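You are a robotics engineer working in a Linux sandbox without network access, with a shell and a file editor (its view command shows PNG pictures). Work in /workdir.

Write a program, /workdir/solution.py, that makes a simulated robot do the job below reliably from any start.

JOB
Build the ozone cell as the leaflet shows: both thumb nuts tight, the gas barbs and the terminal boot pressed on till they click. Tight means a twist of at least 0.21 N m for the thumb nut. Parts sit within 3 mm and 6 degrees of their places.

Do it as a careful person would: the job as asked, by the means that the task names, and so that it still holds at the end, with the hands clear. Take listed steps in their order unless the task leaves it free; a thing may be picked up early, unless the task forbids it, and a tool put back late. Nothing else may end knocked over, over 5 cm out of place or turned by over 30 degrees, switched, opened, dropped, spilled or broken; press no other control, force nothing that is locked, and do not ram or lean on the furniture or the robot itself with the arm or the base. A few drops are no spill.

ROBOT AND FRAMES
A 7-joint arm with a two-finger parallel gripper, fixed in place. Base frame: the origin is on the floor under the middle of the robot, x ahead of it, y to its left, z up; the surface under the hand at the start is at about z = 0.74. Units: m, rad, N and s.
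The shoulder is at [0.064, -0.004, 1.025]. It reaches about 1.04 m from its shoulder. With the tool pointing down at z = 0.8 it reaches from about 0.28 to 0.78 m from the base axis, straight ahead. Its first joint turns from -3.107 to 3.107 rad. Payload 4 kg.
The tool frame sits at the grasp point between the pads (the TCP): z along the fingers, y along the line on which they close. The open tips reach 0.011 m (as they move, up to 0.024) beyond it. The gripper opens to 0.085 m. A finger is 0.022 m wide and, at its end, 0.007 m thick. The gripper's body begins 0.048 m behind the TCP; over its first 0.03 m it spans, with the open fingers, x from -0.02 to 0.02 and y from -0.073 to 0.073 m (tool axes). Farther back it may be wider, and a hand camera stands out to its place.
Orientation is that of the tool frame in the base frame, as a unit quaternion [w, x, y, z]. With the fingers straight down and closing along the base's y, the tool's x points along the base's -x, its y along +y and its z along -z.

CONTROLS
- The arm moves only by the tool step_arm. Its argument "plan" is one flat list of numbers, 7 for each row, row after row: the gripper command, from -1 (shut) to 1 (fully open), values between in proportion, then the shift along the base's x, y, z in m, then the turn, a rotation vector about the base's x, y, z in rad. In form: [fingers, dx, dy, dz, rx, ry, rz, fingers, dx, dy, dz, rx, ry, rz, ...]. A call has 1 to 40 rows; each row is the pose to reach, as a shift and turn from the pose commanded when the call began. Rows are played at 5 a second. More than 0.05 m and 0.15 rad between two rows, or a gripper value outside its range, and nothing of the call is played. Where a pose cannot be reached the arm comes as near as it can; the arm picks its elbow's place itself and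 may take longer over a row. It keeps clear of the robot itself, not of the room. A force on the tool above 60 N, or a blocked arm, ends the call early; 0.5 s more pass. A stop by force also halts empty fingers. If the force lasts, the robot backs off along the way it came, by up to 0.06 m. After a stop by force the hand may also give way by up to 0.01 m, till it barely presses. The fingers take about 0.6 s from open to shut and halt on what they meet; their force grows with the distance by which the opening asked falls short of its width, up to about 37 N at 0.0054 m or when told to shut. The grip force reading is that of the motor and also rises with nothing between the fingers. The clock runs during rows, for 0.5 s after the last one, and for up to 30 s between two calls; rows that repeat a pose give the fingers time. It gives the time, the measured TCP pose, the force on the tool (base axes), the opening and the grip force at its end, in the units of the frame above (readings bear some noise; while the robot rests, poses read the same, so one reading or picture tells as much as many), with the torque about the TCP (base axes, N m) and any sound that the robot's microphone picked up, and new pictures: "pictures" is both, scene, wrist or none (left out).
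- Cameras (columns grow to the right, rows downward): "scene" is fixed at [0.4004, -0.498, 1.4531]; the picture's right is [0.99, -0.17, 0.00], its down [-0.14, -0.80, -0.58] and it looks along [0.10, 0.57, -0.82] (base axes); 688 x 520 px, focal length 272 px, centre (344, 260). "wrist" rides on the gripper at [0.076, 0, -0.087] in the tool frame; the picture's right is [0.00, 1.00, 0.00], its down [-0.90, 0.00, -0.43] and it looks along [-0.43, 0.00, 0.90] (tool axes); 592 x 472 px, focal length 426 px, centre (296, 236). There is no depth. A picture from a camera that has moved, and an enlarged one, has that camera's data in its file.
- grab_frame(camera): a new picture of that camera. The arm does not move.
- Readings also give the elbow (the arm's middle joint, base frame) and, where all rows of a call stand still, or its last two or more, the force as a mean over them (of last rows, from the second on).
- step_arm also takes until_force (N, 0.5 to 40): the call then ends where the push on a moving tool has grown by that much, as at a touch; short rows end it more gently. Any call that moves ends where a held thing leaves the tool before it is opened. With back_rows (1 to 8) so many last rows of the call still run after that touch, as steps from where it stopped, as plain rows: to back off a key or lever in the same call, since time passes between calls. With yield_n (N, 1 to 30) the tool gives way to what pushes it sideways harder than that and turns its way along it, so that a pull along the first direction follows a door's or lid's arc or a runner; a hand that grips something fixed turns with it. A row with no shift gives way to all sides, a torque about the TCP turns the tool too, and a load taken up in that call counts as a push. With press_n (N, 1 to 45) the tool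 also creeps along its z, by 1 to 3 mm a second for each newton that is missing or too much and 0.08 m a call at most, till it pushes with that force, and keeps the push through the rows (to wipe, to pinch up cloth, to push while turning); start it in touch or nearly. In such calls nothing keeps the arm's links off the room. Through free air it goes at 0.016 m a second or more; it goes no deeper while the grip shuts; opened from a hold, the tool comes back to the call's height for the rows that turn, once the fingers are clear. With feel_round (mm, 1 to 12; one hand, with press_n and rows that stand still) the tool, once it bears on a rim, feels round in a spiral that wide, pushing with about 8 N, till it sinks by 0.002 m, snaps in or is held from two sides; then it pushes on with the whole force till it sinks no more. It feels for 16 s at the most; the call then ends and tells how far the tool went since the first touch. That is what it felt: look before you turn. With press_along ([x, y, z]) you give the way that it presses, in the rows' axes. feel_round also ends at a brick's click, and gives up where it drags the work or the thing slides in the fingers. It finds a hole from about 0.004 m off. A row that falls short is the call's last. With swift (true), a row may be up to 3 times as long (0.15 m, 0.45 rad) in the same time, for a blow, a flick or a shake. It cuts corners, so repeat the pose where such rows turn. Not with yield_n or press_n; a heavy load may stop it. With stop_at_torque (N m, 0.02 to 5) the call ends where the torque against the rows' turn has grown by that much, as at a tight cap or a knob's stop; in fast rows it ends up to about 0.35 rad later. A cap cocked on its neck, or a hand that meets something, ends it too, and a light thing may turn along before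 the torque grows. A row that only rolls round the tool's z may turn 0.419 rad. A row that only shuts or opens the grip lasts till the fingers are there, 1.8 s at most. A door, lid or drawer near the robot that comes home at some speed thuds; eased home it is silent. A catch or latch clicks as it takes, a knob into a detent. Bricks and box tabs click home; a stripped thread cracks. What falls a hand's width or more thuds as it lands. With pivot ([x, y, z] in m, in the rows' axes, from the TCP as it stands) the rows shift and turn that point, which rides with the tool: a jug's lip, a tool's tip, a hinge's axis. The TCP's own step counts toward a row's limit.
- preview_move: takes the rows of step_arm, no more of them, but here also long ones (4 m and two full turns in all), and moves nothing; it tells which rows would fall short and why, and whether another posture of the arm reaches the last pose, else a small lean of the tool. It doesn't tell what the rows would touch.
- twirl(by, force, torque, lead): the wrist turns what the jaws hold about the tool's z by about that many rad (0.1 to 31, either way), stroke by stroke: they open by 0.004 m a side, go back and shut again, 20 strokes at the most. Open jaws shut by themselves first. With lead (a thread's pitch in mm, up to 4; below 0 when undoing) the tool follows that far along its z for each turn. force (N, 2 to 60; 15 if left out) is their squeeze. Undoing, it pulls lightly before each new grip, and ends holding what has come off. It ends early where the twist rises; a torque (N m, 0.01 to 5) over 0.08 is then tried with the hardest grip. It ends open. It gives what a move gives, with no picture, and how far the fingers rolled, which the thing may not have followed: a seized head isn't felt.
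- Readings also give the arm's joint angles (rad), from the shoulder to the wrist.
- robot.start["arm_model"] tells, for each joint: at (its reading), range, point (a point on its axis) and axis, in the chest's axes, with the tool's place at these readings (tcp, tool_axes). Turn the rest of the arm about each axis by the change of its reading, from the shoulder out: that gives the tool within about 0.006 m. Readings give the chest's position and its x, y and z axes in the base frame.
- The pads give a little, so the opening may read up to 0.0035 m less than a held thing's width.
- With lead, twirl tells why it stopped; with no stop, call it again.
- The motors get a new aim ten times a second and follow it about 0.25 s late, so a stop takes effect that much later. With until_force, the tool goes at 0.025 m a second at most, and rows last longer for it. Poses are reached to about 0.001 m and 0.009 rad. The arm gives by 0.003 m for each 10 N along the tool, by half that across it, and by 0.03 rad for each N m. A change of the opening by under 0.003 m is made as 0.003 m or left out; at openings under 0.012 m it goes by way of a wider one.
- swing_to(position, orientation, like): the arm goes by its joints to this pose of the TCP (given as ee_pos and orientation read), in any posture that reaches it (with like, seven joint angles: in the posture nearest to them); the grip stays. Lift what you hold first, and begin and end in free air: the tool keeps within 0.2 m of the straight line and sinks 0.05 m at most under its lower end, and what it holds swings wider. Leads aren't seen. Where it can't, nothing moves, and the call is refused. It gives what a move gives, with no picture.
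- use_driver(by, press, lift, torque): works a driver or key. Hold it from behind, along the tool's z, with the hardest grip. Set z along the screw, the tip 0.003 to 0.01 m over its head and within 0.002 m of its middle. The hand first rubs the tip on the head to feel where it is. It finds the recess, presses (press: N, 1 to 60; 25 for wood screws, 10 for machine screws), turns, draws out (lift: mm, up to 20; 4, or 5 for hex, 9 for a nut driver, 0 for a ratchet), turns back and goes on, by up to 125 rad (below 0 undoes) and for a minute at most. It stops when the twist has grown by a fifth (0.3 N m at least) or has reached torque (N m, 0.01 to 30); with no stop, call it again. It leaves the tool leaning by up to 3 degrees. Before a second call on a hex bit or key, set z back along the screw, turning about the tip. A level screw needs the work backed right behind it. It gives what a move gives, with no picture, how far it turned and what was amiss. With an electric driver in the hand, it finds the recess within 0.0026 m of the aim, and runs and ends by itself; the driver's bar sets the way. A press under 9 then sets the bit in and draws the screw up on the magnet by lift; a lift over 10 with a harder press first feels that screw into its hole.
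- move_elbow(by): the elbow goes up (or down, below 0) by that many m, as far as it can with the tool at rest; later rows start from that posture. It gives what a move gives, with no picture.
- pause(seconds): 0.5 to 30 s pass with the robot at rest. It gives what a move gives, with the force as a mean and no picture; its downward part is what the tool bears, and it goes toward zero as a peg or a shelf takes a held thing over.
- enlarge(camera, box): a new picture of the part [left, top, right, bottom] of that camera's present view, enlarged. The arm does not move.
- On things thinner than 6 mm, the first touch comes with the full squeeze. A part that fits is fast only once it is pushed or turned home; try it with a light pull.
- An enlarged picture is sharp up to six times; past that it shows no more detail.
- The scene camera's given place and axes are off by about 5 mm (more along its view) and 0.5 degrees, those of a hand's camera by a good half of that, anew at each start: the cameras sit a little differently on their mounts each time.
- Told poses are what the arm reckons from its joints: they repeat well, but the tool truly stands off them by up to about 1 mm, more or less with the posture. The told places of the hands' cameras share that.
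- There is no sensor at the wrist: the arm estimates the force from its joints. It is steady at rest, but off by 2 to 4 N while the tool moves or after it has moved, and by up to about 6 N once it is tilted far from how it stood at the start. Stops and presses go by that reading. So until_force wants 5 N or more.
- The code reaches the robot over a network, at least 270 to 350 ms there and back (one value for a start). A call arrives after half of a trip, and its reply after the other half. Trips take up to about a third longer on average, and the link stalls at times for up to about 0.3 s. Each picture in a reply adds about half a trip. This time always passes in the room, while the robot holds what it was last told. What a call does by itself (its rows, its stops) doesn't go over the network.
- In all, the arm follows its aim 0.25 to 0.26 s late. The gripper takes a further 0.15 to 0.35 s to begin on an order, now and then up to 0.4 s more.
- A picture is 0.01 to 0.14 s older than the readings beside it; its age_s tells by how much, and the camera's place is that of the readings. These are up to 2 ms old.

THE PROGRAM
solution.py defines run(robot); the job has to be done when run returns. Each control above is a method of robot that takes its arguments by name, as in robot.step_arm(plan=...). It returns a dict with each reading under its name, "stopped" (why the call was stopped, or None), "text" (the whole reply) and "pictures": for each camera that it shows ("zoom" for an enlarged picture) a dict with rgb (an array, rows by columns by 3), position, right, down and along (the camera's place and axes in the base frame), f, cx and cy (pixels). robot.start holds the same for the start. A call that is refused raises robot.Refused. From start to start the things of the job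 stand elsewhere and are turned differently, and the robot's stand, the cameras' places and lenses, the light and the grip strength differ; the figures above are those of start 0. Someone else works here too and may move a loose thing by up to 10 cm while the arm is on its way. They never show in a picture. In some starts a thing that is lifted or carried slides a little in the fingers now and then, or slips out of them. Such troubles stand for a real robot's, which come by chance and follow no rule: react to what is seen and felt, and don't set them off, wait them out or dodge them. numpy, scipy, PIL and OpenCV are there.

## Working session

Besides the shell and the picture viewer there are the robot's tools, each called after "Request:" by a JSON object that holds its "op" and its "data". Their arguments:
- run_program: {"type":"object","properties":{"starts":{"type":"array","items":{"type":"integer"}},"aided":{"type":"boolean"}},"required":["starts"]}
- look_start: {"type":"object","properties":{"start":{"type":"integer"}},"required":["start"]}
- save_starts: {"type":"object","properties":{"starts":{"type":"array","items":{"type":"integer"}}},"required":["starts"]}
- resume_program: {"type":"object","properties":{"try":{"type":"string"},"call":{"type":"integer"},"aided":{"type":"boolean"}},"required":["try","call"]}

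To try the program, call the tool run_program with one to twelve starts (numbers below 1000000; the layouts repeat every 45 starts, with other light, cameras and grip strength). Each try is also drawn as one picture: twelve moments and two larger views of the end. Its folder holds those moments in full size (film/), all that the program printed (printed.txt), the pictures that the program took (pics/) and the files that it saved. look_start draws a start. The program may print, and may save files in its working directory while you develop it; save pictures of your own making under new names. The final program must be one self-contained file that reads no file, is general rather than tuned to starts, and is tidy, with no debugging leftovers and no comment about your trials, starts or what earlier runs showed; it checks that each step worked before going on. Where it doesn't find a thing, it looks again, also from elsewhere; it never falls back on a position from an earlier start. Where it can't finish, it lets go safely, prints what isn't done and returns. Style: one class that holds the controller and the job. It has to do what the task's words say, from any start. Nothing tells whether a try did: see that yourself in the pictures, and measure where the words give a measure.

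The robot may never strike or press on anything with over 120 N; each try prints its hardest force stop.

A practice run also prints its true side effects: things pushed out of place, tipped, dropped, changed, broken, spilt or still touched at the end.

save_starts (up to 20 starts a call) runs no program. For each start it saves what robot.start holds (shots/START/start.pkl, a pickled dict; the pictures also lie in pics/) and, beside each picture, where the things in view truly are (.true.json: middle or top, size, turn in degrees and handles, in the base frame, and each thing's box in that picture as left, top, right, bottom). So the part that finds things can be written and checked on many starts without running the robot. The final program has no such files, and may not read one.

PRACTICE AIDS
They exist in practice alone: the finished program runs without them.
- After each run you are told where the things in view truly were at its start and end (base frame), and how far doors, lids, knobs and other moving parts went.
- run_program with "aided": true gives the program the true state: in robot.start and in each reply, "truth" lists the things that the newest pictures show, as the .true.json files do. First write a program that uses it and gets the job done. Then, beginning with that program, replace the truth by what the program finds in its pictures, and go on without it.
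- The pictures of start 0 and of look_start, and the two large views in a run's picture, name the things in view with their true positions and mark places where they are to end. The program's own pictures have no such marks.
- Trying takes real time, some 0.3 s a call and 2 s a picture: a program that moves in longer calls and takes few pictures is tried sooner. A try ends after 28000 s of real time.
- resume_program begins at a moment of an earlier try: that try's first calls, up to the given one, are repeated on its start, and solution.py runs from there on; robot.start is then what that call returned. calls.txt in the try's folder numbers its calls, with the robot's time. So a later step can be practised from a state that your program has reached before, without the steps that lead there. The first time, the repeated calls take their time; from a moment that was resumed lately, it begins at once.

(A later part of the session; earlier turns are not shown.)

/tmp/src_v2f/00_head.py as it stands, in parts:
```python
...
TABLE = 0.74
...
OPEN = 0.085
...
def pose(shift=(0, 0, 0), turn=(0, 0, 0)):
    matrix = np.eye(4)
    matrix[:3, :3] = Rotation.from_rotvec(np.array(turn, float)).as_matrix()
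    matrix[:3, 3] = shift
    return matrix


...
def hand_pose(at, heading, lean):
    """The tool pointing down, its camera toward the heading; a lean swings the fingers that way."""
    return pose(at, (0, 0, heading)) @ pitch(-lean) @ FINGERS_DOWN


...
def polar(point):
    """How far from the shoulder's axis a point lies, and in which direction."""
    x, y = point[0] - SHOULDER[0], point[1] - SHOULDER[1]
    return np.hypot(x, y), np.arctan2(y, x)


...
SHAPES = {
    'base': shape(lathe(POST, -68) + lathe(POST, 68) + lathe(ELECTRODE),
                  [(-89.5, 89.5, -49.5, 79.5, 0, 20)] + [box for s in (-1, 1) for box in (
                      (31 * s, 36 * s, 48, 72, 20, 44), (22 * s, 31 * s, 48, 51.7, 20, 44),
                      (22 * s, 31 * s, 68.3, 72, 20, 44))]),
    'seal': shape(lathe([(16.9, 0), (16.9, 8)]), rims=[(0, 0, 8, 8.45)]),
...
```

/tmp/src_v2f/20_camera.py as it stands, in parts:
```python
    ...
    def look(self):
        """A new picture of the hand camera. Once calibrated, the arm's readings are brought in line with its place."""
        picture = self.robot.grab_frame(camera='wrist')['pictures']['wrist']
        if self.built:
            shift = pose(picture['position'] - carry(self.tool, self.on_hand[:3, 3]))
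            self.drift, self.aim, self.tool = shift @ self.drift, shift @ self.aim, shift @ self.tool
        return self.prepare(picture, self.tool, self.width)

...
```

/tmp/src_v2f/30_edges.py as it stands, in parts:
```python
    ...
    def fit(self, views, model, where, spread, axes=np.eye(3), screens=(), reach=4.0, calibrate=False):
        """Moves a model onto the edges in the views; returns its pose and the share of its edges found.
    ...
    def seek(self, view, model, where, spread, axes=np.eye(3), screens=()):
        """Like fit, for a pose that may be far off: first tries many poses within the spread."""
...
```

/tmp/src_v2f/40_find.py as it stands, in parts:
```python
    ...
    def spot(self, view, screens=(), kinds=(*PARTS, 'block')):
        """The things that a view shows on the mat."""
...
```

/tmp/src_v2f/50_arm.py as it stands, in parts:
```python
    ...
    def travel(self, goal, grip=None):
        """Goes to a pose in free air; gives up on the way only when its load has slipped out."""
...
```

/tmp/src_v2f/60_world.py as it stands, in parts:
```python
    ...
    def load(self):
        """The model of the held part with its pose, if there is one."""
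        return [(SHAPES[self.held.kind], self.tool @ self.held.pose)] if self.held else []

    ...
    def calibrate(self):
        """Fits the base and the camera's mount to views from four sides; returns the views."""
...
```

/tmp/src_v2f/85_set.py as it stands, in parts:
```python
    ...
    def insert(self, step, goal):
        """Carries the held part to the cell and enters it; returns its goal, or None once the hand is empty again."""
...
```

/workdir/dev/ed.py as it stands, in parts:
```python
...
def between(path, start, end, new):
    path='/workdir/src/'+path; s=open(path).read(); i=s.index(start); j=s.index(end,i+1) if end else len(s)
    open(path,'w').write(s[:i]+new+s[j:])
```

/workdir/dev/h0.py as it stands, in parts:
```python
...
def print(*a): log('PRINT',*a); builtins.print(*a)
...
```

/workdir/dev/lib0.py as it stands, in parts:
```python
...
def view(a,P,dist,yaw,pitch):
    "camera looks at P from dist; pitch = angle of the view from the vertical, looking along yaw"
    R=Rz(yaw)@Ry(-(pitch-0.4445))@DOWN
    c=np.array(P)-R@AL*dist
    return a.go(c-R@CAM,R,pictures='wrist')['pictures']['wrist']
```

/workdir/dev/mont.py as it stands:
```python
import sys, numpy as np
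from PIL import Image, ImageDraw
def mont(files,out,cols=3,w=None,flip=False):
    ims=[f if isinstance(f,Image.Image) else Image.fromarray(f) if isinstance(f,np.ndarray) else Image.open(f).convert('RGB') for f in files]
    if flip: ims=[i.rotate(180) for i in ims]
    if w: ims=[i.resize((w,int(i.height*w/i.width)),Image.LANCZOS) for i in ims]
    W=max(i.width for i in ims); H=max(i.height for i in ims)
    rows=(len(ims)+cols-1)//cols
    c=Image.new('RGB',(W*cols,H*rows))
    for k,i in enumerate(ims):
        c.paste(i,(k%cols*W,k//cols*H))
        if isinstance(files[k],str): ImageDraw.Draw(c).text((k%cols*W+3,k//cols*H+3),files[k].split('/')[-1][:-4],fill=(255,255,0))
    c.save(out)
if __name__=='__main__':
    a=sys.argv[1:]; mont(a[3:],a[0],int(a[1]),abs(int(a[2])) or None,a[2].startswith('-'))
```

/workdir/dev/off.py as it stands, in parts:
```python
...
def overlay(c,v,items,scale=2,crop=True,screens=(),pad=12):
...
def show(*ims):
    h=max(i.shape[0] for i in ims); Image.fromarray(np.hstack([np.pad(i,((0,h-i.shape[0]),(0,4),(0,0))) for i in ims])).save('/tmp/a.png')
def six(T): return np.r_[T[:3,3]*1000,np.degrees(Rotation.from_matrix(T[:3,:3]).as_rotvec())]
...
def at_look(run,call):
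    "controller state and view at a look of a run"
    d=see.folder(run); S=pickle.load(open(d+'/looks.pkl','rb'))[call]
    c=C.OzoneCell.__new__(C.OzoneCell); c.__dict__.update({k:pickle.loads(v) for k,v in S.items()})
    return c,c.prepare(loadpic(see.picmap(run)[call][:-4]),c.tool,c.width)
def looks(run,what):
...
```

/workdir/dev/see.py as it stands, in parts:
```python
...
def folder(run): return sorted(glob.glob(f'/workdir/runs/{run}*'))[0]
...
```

```bash
cd /workdir && sed -n '/==== step 12/,$p' runs/033_start21/log.txt | cut -c1-190 | head -120
```

```text
==== step 12 head
== saved step12 at call 276
plan (head/u[ 718. -445.]s1.71 head) -> plan(2.52 rest=None lean=30) 0.1s
   #277 step_arm 1r  t 522.4 [ 596.9 -132.3  949.7] F [1. 0. 0.] w 0.0517 0.0   
   #278 swing_to   t 529.1 [ 717.7 -439.9  867.3] F [-0.  1. -1.] w 0.0517 0.1   
   #279 grab_frame
      seek ['head'] d [10.4   0.06 -5.91  0.01  0.    0.02] 0.28
      seek ['fan'] d [-3.37  2.92  1.51  1.    0.    1.74] 0.43
      seek ['fan'] d [-4.74  3.48  2.34 -1.75 -0.01 -3.05] 0.36
observe  -> () 0.6s
      seek ['head'] d [ 0.21 -1.52 -0.04 -0.03 -0.   -0.05] 0.84
      seek ['head'] d [ 0.24 -1.53 -0.33 -0.07  0.25 -0.04] 0.85
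      seek ['block'] d [-0.83  5.08  0.53  0.06  0.    0.1 ] 0.82
confirm (head/u[ 718. -445.]s1.71) -> head/u[ 716. -445.]s1.44 0.9s
plan (head/u[ 716. -445.]s1.44 head) -> plan(2.24 rest=None lean=30) 0.1s
   #280 step_arm 4r  t 532.4 [ 716.2 -438.7  793. ] F [-1.  1. -1.] w 0.0517 0.0   
   #281 step_arm 1r {'until_force': 8} t 534.3 [ 716.3 -439.7  767. ] F [-1.  3.  0.] w 0.0517 0.1   
   #282 step_arm 1r  t 536.4 [ 716.2 -439.2  766.2] F [-1.  3. -0.] w 0.0439 37.9   
   #283 step_arm 5r  t 538.3 [ 716.1 -439.   865.9] F [-0.  1. -3.] w 0.0439 37.5   
take (head/u[ 716. -445.]s1.44 T[ 716.  -440.5  767.3] 0.044) -> True 0.0s
   #284 step_arm 6r  t 540.5 [ 607.6 -366.5  914.7] F [-1.  1. -3.] w 0.0439 37.7   
   #285 swing_to REFUSED it found no way there; nothing moved [-0.42  0.79  0.    1.18  1.63 -0.27  1.93]
   #286 swing_to   t 543.9 [ 800.2 -400.1 1034.2] F [ 0.  1. -2.] w 0.0439 37.9   
   #287 swing_to REFUSED it found no way there; nothing moved [-0.42  0.79  0.    1.18  1.63 -0.27  1.93]
   #288 swing_to   t 546.1 [ 856.4 -347.1 1068.8] F [ 0. -0. -2.] w 0.0439 37.6   
   #289 swing_to   t 548.0 [ 881.6 -271.6 1076. ] F [ 2. -0. -3.] w 0.0439 38.0   
   #290 swing_to   t 553.3 [ 596.9 -105.4  943.6] F [ 2.  0. -0.] w 0.0439 37.5   
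   #291 step_arm 2r  t 554.5 [ 597.1 -105.4  943.7] F [ 2.  0. -0.] w 0.0439 38.1   
   #292 grab_frame
      fit ['head'] d [-0.04  0.22  0.49  0.01  0.01  0.02] 0.66
      seek ['head'] d [-0.37  0.05 -0.53 -0.09  0.07  0.03] 0.72
see_held (view) -> True 0.2s
      fit [] d [0. 0. 0. 0. 0. 0.] 0.0
      seek [] d [0. 0. 0. 0. 0. 0.] 0.0
see_base (view [1]) -> False 0.0s
   #293 swing_to REFUSED it found no way there; nothing moved [-0.35  0.42  0.    1.29  1.34 -0.14  1.07]
   #294 swing_to   t 559.4 [ 812.   -95.1 1153.2] F [ 2.  2. -0.] w 0.0439 37.9   
   #295 swing_to REFUSED it found no way there; nothing moved [-0.35  0.42  0.    1.29  1.34 -0.14  1.07]
   #296 swing_to   t 562.3 [ 840.2 -163.2 1280.8] F [ 2. -0.  0.] w 0.0439 37.6   
   #297 swing_to   t 564.2 [ 814.6 -226.8 1335.8] F [ 0. -0. -1.] w 0.0439 37.5   
   #298 swing_to REFUSED it found no way there; nothing moved [-0.24  0.04  0.    1.46 -0.    1.2   0.  ]
   #299 swing_to REFUSED it found no way there; nothing moved [-0.29  0.23  0.    1.37  0.67  0.53  0.53]
   #300 swing_to REFUSED it found no way there; nothing moved [-0.32  0.31  0.    1.34  0.96  0.24  0.76]
   #301 swing_to   t 566.9 [ 782.2 -263.8 1346.8] F [ 0. -0. -2.] w 0.0439 38.0   
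   #302 swing_to   t 568.5 [ 741.9 -287.4 1336. ] F [ 0.  2. -3.] w 0.0439 38.3   
   #303 swing_to   t 570.4 [ 674.9 -287.4 1294.2] F [ 1.  1. -2.] w 0.0439 37.8   
   #304 swing_to   t 574.0 [ 508.1 -110.3 1188.2] F [ 1. -1. -1.] w 0.0439 37.5   
   #305 grab_frame
      seek ['base'] d [-0.06 -1.06 -0.03  0.16  0.   -0.34] 0.08
      seek ['base'] d [ 0.42 -0.1   0.2   0.    0.   -0.01] 0.08
   #306 swing_to   t 577.0 [ 566.9 -124.9 1188.5] F [ 0.  1. -1.] w 0.0439 37.6   
   #307 grab_frame
      seek ['base'] d [-9.17 13.95 -4.29  3.21  0.02 -6.81] 0.11
      seek ['base'] d [-0.   -0.02 -0.    0.    0.   -0.  ] 0.11
      seek ['base'] d [ 4.72 14.59  2.27  0.94  0.01 -2.  ] 0.24
      seek ['base'] d [ 0.02  0.04  0.01 -0.01 -0.    0.02] 0.25
      seek ['base'] d [ 4.75 14.37  2.28  0.98  0.01 -2.09] 0.24
      seek ['base'] d [-0.04  0.06 -0.02 -0.   -0.    0.  ] 0.25
   #308 swing_to   t 580.9 [ 521.9  -18.3 1188.1] F [-0. -1. -2.] w 0.0439 37.5   
   #309 grab_frame
      seek ['base'] d [ 0.42 -0.67  0.2   0.19 -0.   -0.4 ] 0.2
      seek ['base'] d [-0.01  0.   -0.    0.   -0.   -0.01] 0.2
   #310 swing_to   t 584.7 [ 477.4 -196.4 1188.3] F [ 1.  3. -2.] w 0.0439 37.6   
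   #311 grab_frame
      seek ['base'] d [ 0.8  -0.5   0.38  0.01  0.   -0.02] 0.21
      seek ['base'] d [ 0.    0.01  0.    0.    0.   -0.  ] 0.21
      seek ['base'] d [20.44 -2.58  9.63 -4.03 -0.02  8.54] 0.35
      seek ['base'] d [ 0.74  0.11  0.35 -0.1  -0.    0.2 ] 0.37
      seek ['base'] d [ 0.28 -0.83  0.13  0.16  0.   -0.34] 0.4
      seek ['base'] d [ 0.01  0.01  0.01  0.    0.   -0.  ] 0.41
      seek ['base'] d [19.65 -5.78  9.26 -2.92 -0.01  6.19] 0.33
      seek ['base'] d [ 0.01 -0.05  0.    0.    0.   -0.01] 0.35
      seek ['base'] d [-0.11  8.59 -0.03  0.45  0.   -0.96] 0.41
      seek ['base'] d [-0.03 -0.17 -0.01  0.01  0.   -0.02] 0.4
      seek ['base'] d [19.6  -5.02  9.23 -4.04 -0.02  8.57] 0.35
      seek ['base'] d [ 0.55  0.1   0.26 -0.14 -0.    0.29] 0.36
      seek ['base'] d [-1.69  4.65 -0.78  0.2   0.   -0.43] 0.39
      seek ['base'] d [-0.    0.02 -0.   -0.01 -0.    0.01] 0.39
      seek ['base'] d [28.97 -8.8  13.64 -0.45 -0.    0.96] 0.37
      seek ['base'] d [-0.02 -0.18 -0.01  0.01  0.   -0.03] 0.37
      seek ['base'] d [-0.19  9.13 -0.07  0.59  0.   -1.26] 0.4
      seek ['base'] d [ 0.07 -0.54  0.03  0.04  0.   -0.08] 0.4
   #312 swing_to   t 592.0 [ 618.9  -51.  1188.9] F [ 1. -0. -0.] w 0.0439 37.7   
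   #313 grab_frame
      seek ['base'] d [ 1.47 -0.45  0.7  -0.22  0.    0.47] 0.26
      seek ['base'] d [-0.01  0.21 -0.01 -0.02  0.    0.03] 0.26
      seek ['base'] d [  3.51 -17.36   1.7    0.35  -0.    -0.75] 0.24
      seek ['base'] d [ 0.02 -0.02  0.01 -0.    0.    0.  ] 0.26
      seek ['base'] d [-5.04 16.93 -2.42 -0.97  0.    2.05] 0.35
      seek ['base'] d [ 0.02 -0.01  0.01  0.   -0.   -0.  ] 0.35
      seek ['base'] d [  3.51 -17.36   1.7    0.35  -0.    -0.75] 0.24
      seek ['base'] d [ 0.02 -0.02  0.01 -0.    0.    0.  ] 0.26
      seek ['base'] d [-5.04 16.93 -2.42 -0.97  0.    2.05] 0.35
      seek ['base'] d [ 0.02 -0.01  0.01  0.   -0.   -0.  ] 0.35
   #314 swing_to   t 598.0 [ 579.6 -214.  1187.9] F [-1.  1.  0.] w 0.0439 37.9   
   #315 grab_frame
      seek ['base'] d [ 0.18  0.25  0.08 -0.45 -0.    0.94] 0.29
      seek ['base'] d [-0.01 -0.01 -0.01 -0.   -0.    0.  ] 0.29
      seek ['base'] d [  2.63  13.34   1.27   6.56   0.02 -13.79] 0.48
      seek ['base'] d [-0.25 -0.06 -0.12  0.06  0.   -0.12] 0.45
      seek ['base'] d [13.9  15.59  6.63  0.77  0.   -1.63] 0.41
      seek ['base'] d [ 0.06  0.1   0.03 -0.02 -0.    0.04] 0.42
      seek ['base'] d [  1.55  13.74   0.75   6.92   0.02 -14.53] 0.49
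      seek ['base'] d [ 0.1  -0.05  0.05 -0.13 -0.    0.27] 0.46
      seek ['base'] d [16.77 11.38  7.99  0.05  0.   -0.11] 0.41
      seek ['base'] d [ 0.76 -0.15  0.36 -0.14 -0.    0.29] 0.43
      seek ['base'] d [  2.06  13.72   1.     6.59   0.02 -13.85] 0.49
      seek ['base'] d [-0.23 -0.06 -0.11  0.06  0.   -0.12] 0.46
      seek ['base'] d [15.76 13.9   7.52  3.25  0.01 -6.82] 0.42
      seek ['base'] d [-0.68  0.49 -0.32 -0.07 -0.    0.14] 0.42
      seek ['base'] d [  0.61  14.25   0.31   6.6    0.02 -13.86] 0.46
      seek ['base'] d [ 0.84 -0.27  0.4   0.05  0.   -0.11] 0.46
      seek ['base'] d [13.85 15.76  6.61  0.79  0.   -1.66] 0.41
      seek ['base'] d [ 0.06  0.07  0.03 -0.02 -0.    0.04] 0.41
PRINT The cell is not finished, as the base of the cell is not to be seen. Not done: head, nut, nut, boot, barb, barb, fan.
   #316 step_arm 1r  t 605.0 [ 579.6 -213.9 1188.1] F [-1.  1.  0.] w 0.0439 37.5   
   #317 swing_to   t 608.0 [522.6 144.3 865.4] F [ 1.  0. -1.] w 0.0439 37.2   
   #318 step_arm 4r  t 610.4 [522.6 143.9 778.1] F [ 1.  2. -2.] w 0.0439 37.7   
   #319 step_arm 1r {'until_force': 6} t 611.7 [522.4 144.  766.7] F [-1.  1. -0.] w 0.0439 37.5   
   #320 step_arm 1r  t 613.1 [522.6 144.1 767.2] F [-1.  1.  1.] w 0.0524 0.0   
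```

```bash
cd /workdir && cat dev/see.py; cat dev/off.py; python3 dev/see.py 033_start21 292 305 307 311 313 315
```

```text
"see.py run call... : montage of the pictures of these calls -> /tmp/a.png"
import sys,glob,re
sys.path.insert(0,'/workdir/dev')
from mont import mont
def folder(run): return sorted(glob.glob(f'/workdir/runs/{run}*'))[0]
def picmap(run):
    d=folder(run); calls=[int(m) for m in re.findall(r'#(\d+) (?:grab_frame|enlarge)',open(d+'/log.txt').read())]
    files=sorted((f for f in glob.glob(d+'/pics/*.png') if not f.split('/')[-1].startswith('000')),key=lambda f:int(f.split('/')[-1].split('_')[0]))
    return dict(zip(calls,files[-len(calls):]))
if __name__=='__main__':
    m=picmap(sys.argv[1]); cs=[int(a) for a in sys.argv[2:]] or list(m)
    n=len(cs); cols=min(n,3) if n<=6 else 4 if n<=12 else 6
    mont([m[c] for c in cs],'/tmp/a.png',cols,min(592,1500//cols)); print(cs)
"offline helpers"
import sys,glob,pickle,json,numpy as np,cv2
from PIL import Image
sys.path[:0]=['/workdir','/workdir/dev']
np.set_printoptions(precision=2,suppress=True,linewidth=170)
from mont import mont
import cell as C
from cell import *
C.OzoneCell.astray=set(); C.OzoneCell.mirages=[]; C.OzoneCell.inland=np.ones((len(RADII),len(BEARINGS))); C.OzoneCell.snags=np.zeros((0,3))
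def blank():
    c=C.OzoneCell.__new__(C.OzoneCell); c.mount=np.eye(4); c.things=[]; c.fitted=[]; c.cell=None; c.mat=None; c.heights=None; c.held=None
    return c
def T_of(p):
    T=pose(p['tcp']); T[:3,:3]=p['R']; return T
def data():
    for f in sorted(glob.glob('/workdir/runs/008_start*/data.pkl'),key=lambda f:int(f.split('start')[1].split('/')[0])): yield int(f.split('start')[1].split('/')[0]),pickle.load(open(f,'rb'))
def true_cell(D):
    b=[t for t in D['truth'] if t['name']=='cell base'][0]
    return pose((*b['centre'][:2],TABLE),(0,0,np.radians(b['yaw'])))@pose((0,-0.015,0))
def overlay(c,v,items,scale=2,crop=True,screens=(),pad=12):
    im=cv2.resize(v.rgb,None,fx=scale,fy=scale,interpolation=cv2.INTER_CUBIC); allp=[]
    for m,T in items:
        m=SHAPES[m] if isinstance(m,str) else m
        P,t=c.outline(v,m,T,[*screens,*v.screens])
        if not len(P): continue
        px,n=c.normals(v,T,P,t); miss,ok=c.match(v,px,n,1.5); allp.append(px)
        for p,k in zip(px,ok&(abs(miss)<0.8)): cv2.circle(im,tuple(np.round(((p+.5)*scale-.5)*8).astype(int)),6,(0,255,0) if k else (255,0,255),-1,shift=3)
    if crop and allp:
        a=np.vstack(allp); l,t=np.maximum(a.min(0)-pad,0)*scale; r,b=(a.max(0)+pad)*scale; im=im[int(t):int(b),int(l):int(r)]
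    return im
def loadpic(path):
    p=json.load(open(path+'.json')); p['rgb']=np.array(Image.open(path+'.png').convert('RGB')); return p
def state(run,tag):
    c=C.OzoneCell.__new__(C.OzoneCell); c.__dict__.update(pickle.load(open(glob.glob(f'/workdir/runs/{run}*/state_{tag}.pkl')[0],'rb'))); return c
def view_of(c,run,n,width=0.05):
    p=loadpic(glob.glob(f'/workdir/runs/{run}*/pics/{n:03d}_*.png')[0][:-4]); c.tool=c.told_pose(p)@np.linalg.inv(c.on_hand if hasattr(c,'on_hand') else c.lens.told); c.width=width
    return c.prepare(p,c.tool,width)
def show(*ims):
    h=max(i.shape[0] for i in ims); Image.fromarray(np.hstack([np.pad(i,((0,h-i.shape[0]),(0,4),(0,0))) for i in ims])).save('/tmp/a.png')
def six(T): return np.r_[T[:3,3]*1000,np.degrees(Rotation.from_matrix(T[:3,:3]).as_rotvec())]
import see,re
def at_look(run,call):
    "controller state and view at a look of a run"
    d=see.folder(run); S=pickle.load(open(d+'/looks.pkl','rb'))[call]
    c=C.OzoneCell.__new__(C.OzoneCell); c.__dict__.update({k:pickle.loads(v) for k,v in S.items()})
    return c,c.prepare(loadpic(see.picmap(run)[call][:-4]),c.tool,c.width)
def looks(run,what):
    "calls of the pictures that were followed by a log line starting with what"
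    out=[]; call=None; kind=None
    for l in open(see.folder(run)+'/log.txt'):
        if m:=re.search(r'#(\d+) grab_frame',l): call=int(m[1])
        if l.startswith('==== step'): kind=l.split()[-1]
        if l.startswith(what): out.append((kind,call))
    return out
[292, 305, 307, 311, 313, 315]
```

View /tmp/a.png

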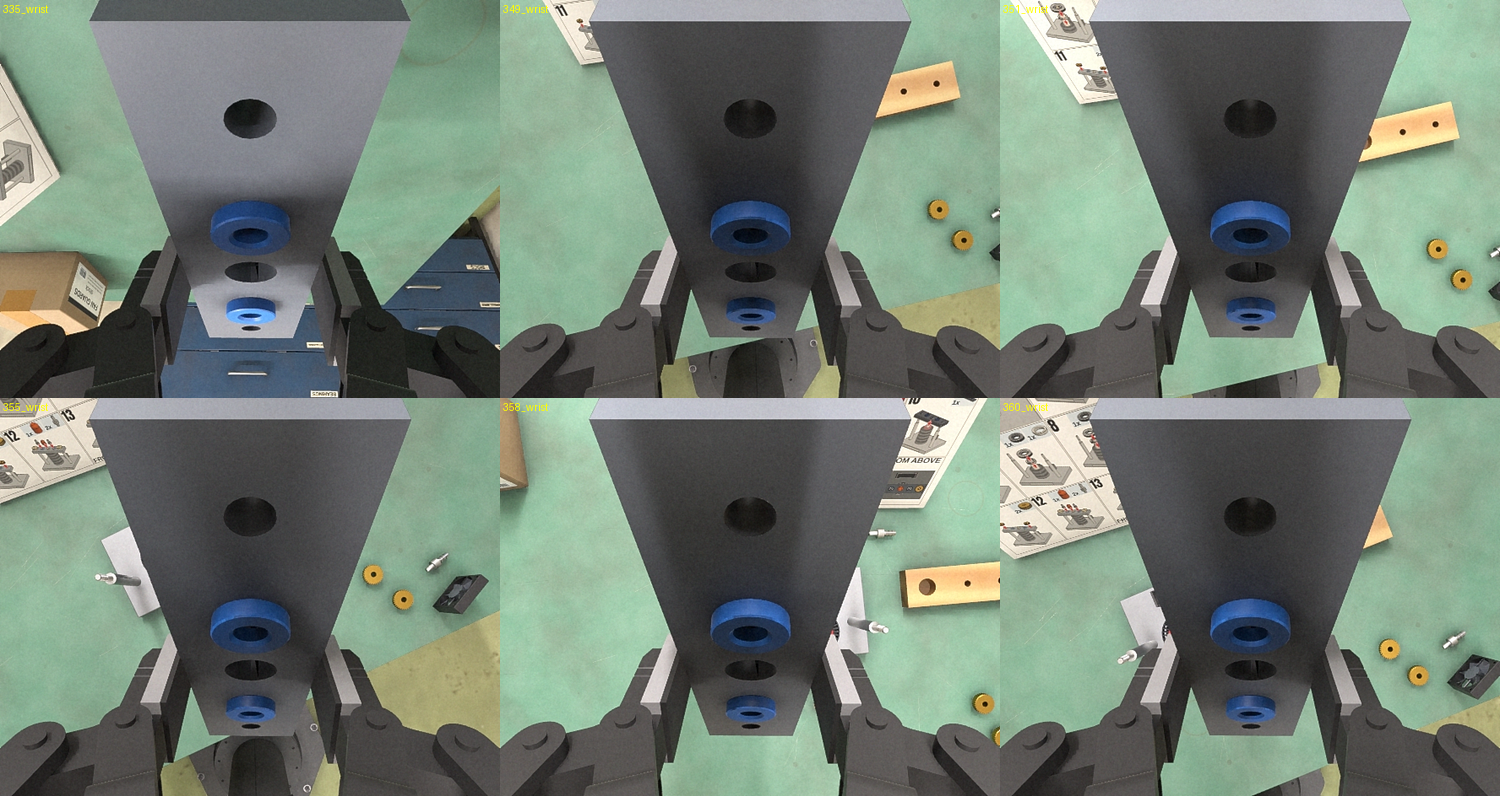

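```bash
cd /workdir && cat > /tmp/c26.py <<'E'
import sys; sys.path.insert(0,'/workdir/dev')
from off import *
ims=[]
for call in (8,16,18,24):
    c,v=at_look('033_start26',call)
    if call==8:
        r=c.spot(v,kinds=('base',)); print([(six(o.pose),o.score) for o in r]); cell=r[0].pose if r else None
        ims.append(overlay(c,v,[('base',cell)],scale=3))
    else:
        print(six(c.cell),six(c.mount)); ims.append(overlay(c,v,[('base',c.cell)],scale=1))
for call in (2,4,6,8,10,12,14):
    c,v=at_look('033_start26',call); print(call,[(six(o.pose),o.score) for o in c.spot(v,kinds=('base',))])
show(*ims)
E
python3 /tmp/c26.py
```

```text
[(array([562.31,   7.62, 739.98,   0.  ,   0.  , -89.62]), np.float64(1.707677196190617))]
[562.31   7.62 739.98   0.     0.   -89.62] [0. 0. 0. 0. 0. 0.]
[562.31   7.62 739.98   0.     0.   -89.62] [0. 0. 0. 0. 0. 0.]
[563.7    6.47 740.03  -0.02   0.02 -89.85] [0.98 0.21 4.62 0.01 0.46 0.18]
2 []
4 []
6 []
8 [(array([562.31,   7.62, 739.98,   0.  ,   0.  , -89.62]), np.float64(1.707677196190617))]
10 []
12 []
14 []
```

View /tmp/a.png

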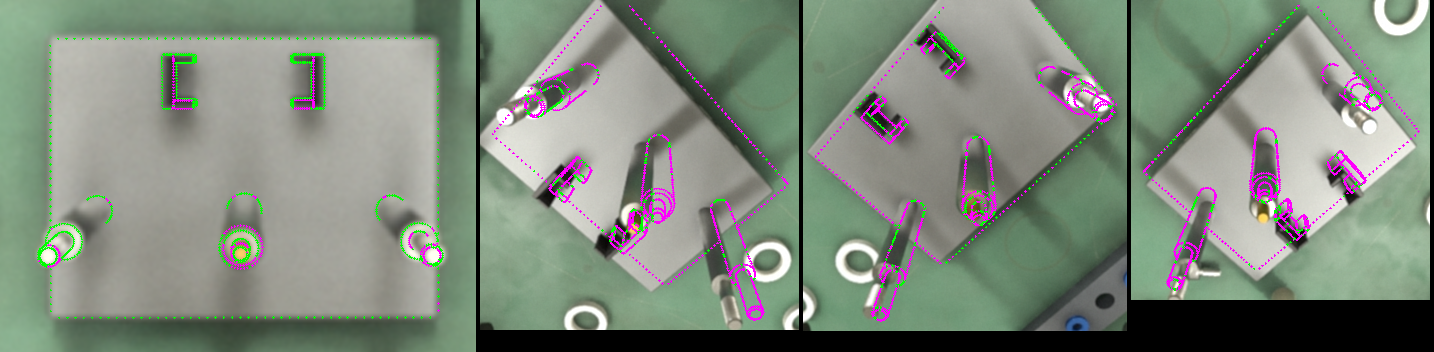

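```bash
cd /workdir && cat > dev/t_cal.py <<'E'
"calibration benchmark with added mount errors: t_cal.py PART/N"
import sys,time; sys.path.insert(0,'/workdir/dev')
from off import *
import os
part,n=map(int,sys.argv[1].split('/'))
runs=[d.split('/')[-1] for d in sorted(glob.glob('/workdir/runs/03[23]_*')+glob.glob('/workdir/runs/02[678]_*')) if os.path.exists(d+'/looks.pkl')]
rng=np.random.default_rng(part)
def old(c,views):
    spread=(0.004, 0.004, 0.0003, 0.001, 0.001, 0.03)
    for reach in (14, 8, 4, 2.5):
        c.cell, s = c.fit(views, SHAPES['base'], c.cell, spread, reach=reach, calibrate=True)
    return s
def new(c,views): return c.adjust(views)
for run in runs[part::n]:
    S=pickle.load(open(see.folder(run)+'/looks.pkl','rb')); calls=sorted(S)
    first=[k for k in calls if pickle.loads(S[k]['cell']) is not None][:4]
    if pickle.loads(S[first[0]]['built']): continue
    out=[]
    for trial in range(3):
        err=pose(rng.normal(size=3)*0.003,rng.normal(size=3)*0.005) if trial else np.eye(4)
        res=[]
        for f in (old,new):
            views=[]
            for k in first:
                c,v=at_look(run,k); v.told=v.told@err; views.append(v)
            cs,vs=at_look(run,8); T=vs.told
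            c.cell=pose((T@err@np.linalg.inv(T)@c.cell-c.cell)[:3,3]*(1,1,0))@c.cell
            t=time.time(); s=f(c,views); res.append((s,c.cell[:2,3]*1000,time.time()-t,six(err@c.mount)))
        out.append(f'{res[0][0]:.2f}/{res[1][0]:.2f} d{np.linalg.norm(res[0][1]-res[1][1]):.1f}')
        if not trial: m=res[1][3]
    print(run,' | '.join(out),m,f'{res[1][2]:.1f}s',flush=True)
E
cat > /tmp/e.py <<'E'
import sys; sys.path.insert(0,'/workdir/dev')
from ed import *
between('60_world.py','    def calibrate(self):','    def map_clutter', '''    def calibrate(self):
        """Looks at the base from four sides till it and the camera's mount are known; returns the views."""
        for height, way in ((0.98, 1), (1.01, -1), (0.99, 1)):
            bearing, views = polar(self.cell[:3, 3])[1], []
            for heading in way * np.array([-2.36, -0.79, 0.79, 2.36]):
                self.travel(hand_pose((*self.cell[:2, 3], height), bearing + heading, 0), OPEN)
                views.append(self.look())
            if self.adjust(views) > 0.6:
                self.on_hand[:3, 3] = np.mean([(np.linalg.inv(view.tool) @ view.told)[:3, 3] for view in views], axis=0)
                return views
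        raise RuntimeError('the base of the cell does not look as it should')

    def adjust(self, views):
        """Fits the base and the camera's mount to views from all sides; returns the share of the edges found."""
        self.mount = np.eye(4)
        seen = [self.seek(view, SHAPES['base'], self.cell, (0.007, 0.007, 0.003, 0, 0, 0.02))[0] for view in views]
        self.cell = pose((*np.mean(seen, axis=0)[:2, 3], TABLE), (0, 0, np.arctan2(*np.mean(seen, axis=0)[1::-1, 0])))
        self.mount = pose(np.mean([(self.cell - one)[:3, 3] @ view.told[:3, :3] for view, one in zip(views, seen)], 0))
        for reach in (8, 4, 2.5):
            self.cell, support = self.fit(views, SHAPES['base'], self.cell, (0.004, 0.004, 0.0003, 0.001, 0.001, 0.03),
                                          reach=reach, calibrate=True)
        return support

''')
E
python3 /tmp/e.py && ./build.sh && export OMP_NUM_THREADS=1 && (python3 dev/t_cal.py 0/2 > /tmp/c0.txt 2>&1 & python3 dev/t_cal.py 1/2 > /tmp/c1.txt 2>&1; wait; cat /tmp/c0.txt /tmp/c1.txt)
```

```text
026_start10 0.78/0.78 d0.0 | 0.79/0.78 d0.0 | 0.35/0.78 d7.3 [-2.61 -0.54  3.11  0.26 -0.28 -0.16] 2.8s
026_start2 0.74/0.74 d0.0 | 0.33/0.74 d8.1 | 0.74/0.74 d0.0 [-1.95 -3.11 -6.83  0.18  0.    0.03] 3.8s
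026_start5 0.77/0.77 d0.0 | 0.77/0.77 d0.0 | 0.77/0.77 d0.0 [ 0.15 -2.66 -0.21 -0.06 -0.1  -0.08] 3.4s
026_start7 0.77/0.77 d0.0 | 0.33/0.77 d7.1 | 0.40/0.77 d7.9 [-0.76 -2.87  4.06  0.27  0.31  0.16] 3.2s
027_start11 0.45/0.79 d2.5 | 0.29/0.79 d8.1 | 0.25/0.79 d10.1 [ 3.6  -0.69 -1.67  0.33  0.26  0.1 ] 3.1s
027_start14 0.77/0.77 d0.0 | 0.68/0.77 d0.1 | 0.36/0.77 d5.7 [-0.92  4.08 12.71  0.15  0.12  0.03] 3.0s
027_start17 0.79/0.80 d0.0 | 0.79/0.79 d0.0 | 0.35/0.80 d6.8 [-0.68 -0.63 -3.64  0.12 -0.15 -0.05] 2.7s
027_start19 0.76/0.76 d0.0 | 0.44/0.76 d3.7 | 0.32/0.76 d6.6 [-2.36 -1.21 -0.54  0.14  0.26  0.14] 3.2s
028_start13 0.80/0.80 d0.0 | 0.80/0.80 d0.0 | 0.80/0.80 d0.0 [ 3.72  1.32 -0.83 -0.13 -0.23 -0.08] 3.2s
028_start16 0.45/0.78 d2.8 | 0.26/0.78 d9.1 | 0.31/0.78 d7.4 [ 3.93  2.75  1.56 -0.05  0.05  0.03] 3.4s
028_start19 0.75/0.75 d0.0 | 0.42/0.76 d4.9 | 0.30/0.75 d9.9 [-2.38 -1.18 -0.62  0.14  0.27  0.11] 3.5s
028_start52 0.78/0.78 d0.0 | 0.78/0.78 d0.0 | 0.32/0.78 d7.2 [ 0.48 -2.27  4.89  0.06  0.01  0.02] 2.7s
032_start48 0.80/0.80 d0.0 | 0.80/0.80 d0.0 | 0.80/0.80 d0.0 [ 1.49 -1.23  0.81  0.14  0.    0.01] 2.7s
032_start53 0.71/0.71 d0.0 | 0.71/0.71 d0.0 | 0.71/0.71 d0.0 [-1.1   0.66 -2.85 -0.38  0.09 -0.06] 3.8s
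032_start60 0.78/0.77 d0.0 | 0.41/0.77 d7.0 | 0.44/0.77 d1.7 [ 2.18 -0.06 -5.47  0.24 -0.08 -0.07] 3.7s
Traceback (most recent call last):
  File "/workdir/dev/t_cal.py", line 26, in <module>
    cs,vs=at_look(run,8); T=vs.told
          ~~~~~~~^^^^^^^
  File "/workdir/dev/off.py", line 44, in at_look
    d=see.folder(run); S=pickle.load(open(d+'/looks.pkl','rb'))[call]
                         ~~~~~~~~~~~~~~~~~~~~~~~~~~~~~~~~~~~~~~^^^^^^
KeyError: 8
026_start12 0.75/0.75 d0.0 | 0.75/0.75 d0.0 | 0.75/0.75 d0.0 [ 2.24  1.6   1.42 -0.03 -0.19 -0.2 ] 4.0s
026_start4 0.77/0.77 d0.0 | 0.77/0.77 d0.0 | 0.77/0.77 d0.0 [-0.22 -0.31 -4.04  0.02 -0.1  -0.02] 2.9s
026_start6 0.80/0.80 d0.0 | 0.35/0.80 d7.1 | 0.19/0.80 d15.2 [-0.57  1.56 -0.29  0.01 -0.03 -0.01] 3.5s
026_start9 0.72/0.72 d0.0 | 0.72/0.72 d0.0 | 0.72/0.72 d0.0 [-0.19 -1.62 -3.6   0.08 -0.23 -0.14] 3.0s
027_start13 0.79/0.79 d0.0 | 0.79/0.79 d0.0 | 0.79/0.79 d0.0 [ 3.71  1.27 -0.89 -0.12 -0.21 -0.1 ] 2.8s
027_start16 0.46/0.79 d2.5 | 0.79/0.79 d0.0 | 0.79/0.79 d0.0 [ 3.73  2.79  1.61 -0.05  0.06  0.04] 3.1s
027_start18 0.76/0.76 d0.0 | 0.76/0.76 d0.0 | 0.76/0.76 d0.0 [ 3.14 -0.15 -5.12  0.35 -0.34 -0.15] 2.9s
027_start46 0.71/0.71 d0.0 | 0.31/0.71 d5.9 | 0.30/0.71 d6.1 [-3.31  0.26  0.76  0.22 -0.03  0.01] 3.6s
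028_start14 0.77/0.77 d0.0 | 0.32/0.77 d3.2 | 0.77/0.77 d0.0 [-1.    4.04 12.82  0.13  0.11  0.08] 3.0s
028_start17 0.78/0.78 d0.0 | 0.42/0.78 d6.5 | 0.78/0.78 d0.0 [-0.62 -0.66 -3.82  0.1  -0.14 -0.11] 3.0s
028_start46 0.70/0.70 d0.0 | 0.19/0.71 d15.1 | 0.70/0.70 d0.0 [-3.39  0.22  0.81  0.21 -0.01 -0.01] 2.7s
028_start55 0.76/0.76 d0.0 | 0.46/0.76 d4.3 | 0.76/0.76 d0.0 [-0.16 -3.82 -0.64  0.01 -0.15 -0.12] 2.8s
032_start50 0.77/0.77 d0.0 | 0.77/0.77 d0.0 | 0.77/0.76 d0.0 [ 0.3  -1.17 -4.97 -0.09  0.2   0.05] 2.9s
032_start59 0.77/0.76 d0.0 | 0.77/0.76 d0.0 | 0.76/0.76 d0.0 [-0.88 -2.16  3.32 -0.06  0.18  0.14] 2.7s
032_start61 0.73/0.73 d0.0 | 0.73/0.73 d0.0 | 0.37/0.73 d3.9 [0.74 2.47 0.69 0.23 0.11 0.1 ] 2.8s
032_start97 0.76/0.76 d0.0 | 0.76/0.76 d0.0 | 0.28/0.76 d7.9 [ 2.96 -1.18  4.83  0.11  0.15  0.13] 3.0s
033_start21 0.76/0.76 d0.0 | 0.29/0.76 d6.1 | 0.25/0.76 d7.6 [-0.05  0.71  1.03  0.06 -0.2  -0.14] 2.9s
033_start23 0.78/0.78 d0.0 | 0.28/0.78 d9.0 | 0.78/0.78 d0.0 [ 0.4  -1.46 -0.1  -0.05  0.21  0.05] 2.9s
033_start25 0.80/0.80 d0.0 | 0.80/0.80 d0.0 | 0.80/0.80 d0.0 [-1.74 -0.55  4.72  0.01  0.22  0.07] 2.9s
033_start27 0.79/0.79 d0.0 | 0.46/0.79 d2.8 | 0.79/0.79 d0.0 [ 1.72  1.27 -0.64  0.21  0.    0.09] 3.1s
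033_start29 0.69/0.69 d0.0 | 0.69/0.69 d0.0 | 0.20/0.69 d8.9 [ 2.88 -2.3   5.05  0.08 -0.03  0.03] 2.7s
033_start31 0.76/0.76 d0.0 | 0.76/0.76 d0.0 | 0.76/0.76 d0.0 [ 1.11  0.07  2.18  0.21 -0.32 -0.17] 2.7s
```

```bash
cd /workdir && grep -n "def adjust" src/60_world.py && sed -i 's/cs,vs=at_look(run,8)/cs,vs=at_look(run,calls[3])/; s/^for run in runs\[part::n\]:/for run in [r for r in runs[part::n] if sys.argv[2] in r]:/' dev/t_cal.py && OMP_NUM_THREADS=1 python3 dev/t_cal.py 0/2 033_
```

```text
79:    def adjust(self, views):
033_start20 0.71/0.71 d0.0 | 0.71/0.71 d0.0 | 0.33/0.71 d4.5 [ 2.08 -0.07  5.26 -0.1   0.15  0.1 ] 2.9s
033_start22 0.74/0.74 d0.0 | 0.29/0.74 d8.1 | 0.74/0.74 d0.0 [-0.46 -2.16  2.67  0.14 -0.1  -0.07] 3.2s
033_start24 0.74/0.74 d0.0 | 0.74/0.74 d0.0 | 0.74/0.74 d0.0 [-2.05  0.5  -3.2   0.26  0.21  0.07] 3.5s
033_start26 0.39/0.70 d5.8 | 0.26/0.70 d9.4 | 0.28/0.70 d8.1 [ 2.   -4.58  2.77  0.13  0.28  0.14] 3.0s
033_start28 0.79/0.79 d0.0 | 0.38/0.79 d7.0 | 0.41/0.79 d4.9 [-0.54 -0.25  2.22  0.15  0.02  0.01] 3.3s
033_start30 0.73/0.73 d0.0 | 0.73/0.73 d0.0 | 0.28/0.73 d10.0 [ 3.21  0.04  6.59  0.13 -0.12 -0.03] 3.2s
```

```bash
cd /workdir && python3 dev/sum.py 033 | grep -E "#####|SLIP|SEARCH|FIND_CELL|RECOVER|PARK|UNCONF|TAKEFAIL|NOENTER|NOTTHERE|STOP|head:" | cut -c1-210
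```

```text
##### 033_start20
11 seal: L10 SEARCH RECOVER LP3 PARK L0 se.58 S.73 . rise=16.7 SLIP TAMP=0.7
12 head: L0 he.71 S.71 . rise=0.5
17 barb: LP0 PARK L10 ba.78 S.8 he.83 . <snap> rise=0.6
##### 033_start21
2 disc: L0 TAKEFAIL UNCONF L0 di.83 S.84 tu.86 . rise=0.3
12 head: L30 ref ref he.66 S.72 ref ref ref ref ref
PRINT The cell is not finished, as the base of the cell is not to be seen. Not done: head, nut, nut, boot, barb, barb, fan. PARK
##### 033_start22
0 seal: L0 TAKEFAIL UNCONF L0 se.44 S.69 . rise=110.0 TAMP=0.5
11 seal: L0 se.6 S.61 . rise=10.8 SLIP TAMP=0.7
12 head: L0 he.69 S.74 . rise=0.1
##### 033_start23
0 seal: SLIP L0 TAKEFAIL L0 se.68 S.67 . rise=106.0 TAMP=1.7
3 spacer: L0 TAKEFAIL UNCONF L10 sp.76 S.77 tu.81 . rise=4.0
11 seal: L0 se.41 S.66 . rise=16.3 SLIP TAMP=3.0 rise=1.4
12 head: L0 he.76 S.76 . rise=0.4
16 barb: LP0 PARK LP20 PARK L10 ba.84 S.83 he.85 . . . <snap> rise=0.1
##### 033_start24
11 seal: SLIP L20 TAKEFAIL L20 SLIP <thud> SEARCH RECOVER SLIP <thud> L10 TAKEFAIL L10 se.79 S.83 . rise=22.9 SLIP TAMP=1.9
12 head: L0 he.7 S.71 . rise=0.5
15 boot: LP20 PARK L10 bo.33 S.73 . . . <snap> rise=0.1
##### 033_start25
7 spacer: L0 TAKEFAIL UNCONF L0 sp.79 S.78 tu.87 . rise=1.1
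11 seal: L0 se.66 S.68 . rise=19.4 SLIP TAMP=-0.5
12 head: L10 he.73 S.75 . rise=0.3
16 barb: LP0 PARK L10 ba.86 S.86 he.83 . <snap> rise=0.1
##### 033_start26
##### 033_start27
11 seal: L0 se.73 S.8 . rise=12.4 SLIP TAMP=0.8
12 head: L0 he.74 S.76 . rise=0.6
15 boot: LP0 PARK L30 bo.65 S.78 . <snap> rise=0.4
17 barb: LP0 PARK L10 ba.83 S.84 he.94 . <snap> rise=0.0
##### 033_start28
11 seal: L0 TAKEFAIL UNCONF L0 se.55 S.81 . rise=19.9 SLIP TAMP=2.3
12 head: L0 he.71 S.74 . rise=0.4
##### 033_start29
2 disc: L0 TAKEFAIL UNCONF L10 di.34 S.7 tu.85 . rise=-0.5
6 disc: L0 SLIP <thud> SEARCH RECOVER L0 di.52 S.71 tu.65 . rise=-1.0
12 head: L0 SLIP <thud> SEARCH RECOVER L0 he.25 S.71 . rise=0.5
15 boot: LP0 PARK L10 bo.55 S.75 . <snap> rise=-0.5
##### 033_start30
9 spacer: L0 TAKEFAIL UNCONF L0 sp.76 S.78 tu.84 . rise=1.4
11 seal: SLIP L0 TAKEFAIL L0 se.66 S.68 . rise=17.5 TAMP=0.5
12 head: L0 he.73 S.74 . rise=0.5
16 barb: LP0 PARK L10 ba.81 S.82 he.76 . <snap> rise=0.0
##### 033_start31
3 spacer: L0 TAKEFAIL UNCONF L0 sp.79 S.8 tu.92 . rise=3.6
7 spacer: L0 SLIP <thud> SEARCH RECOVER L0 sp.81 S.81 tu.86 . rise=2.1
11 seal: L0 se.65 S.68 . rise=19.2 SLIP TAMP=1.4
12 head: L0 he.74 S.75 . rise=0.5
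```

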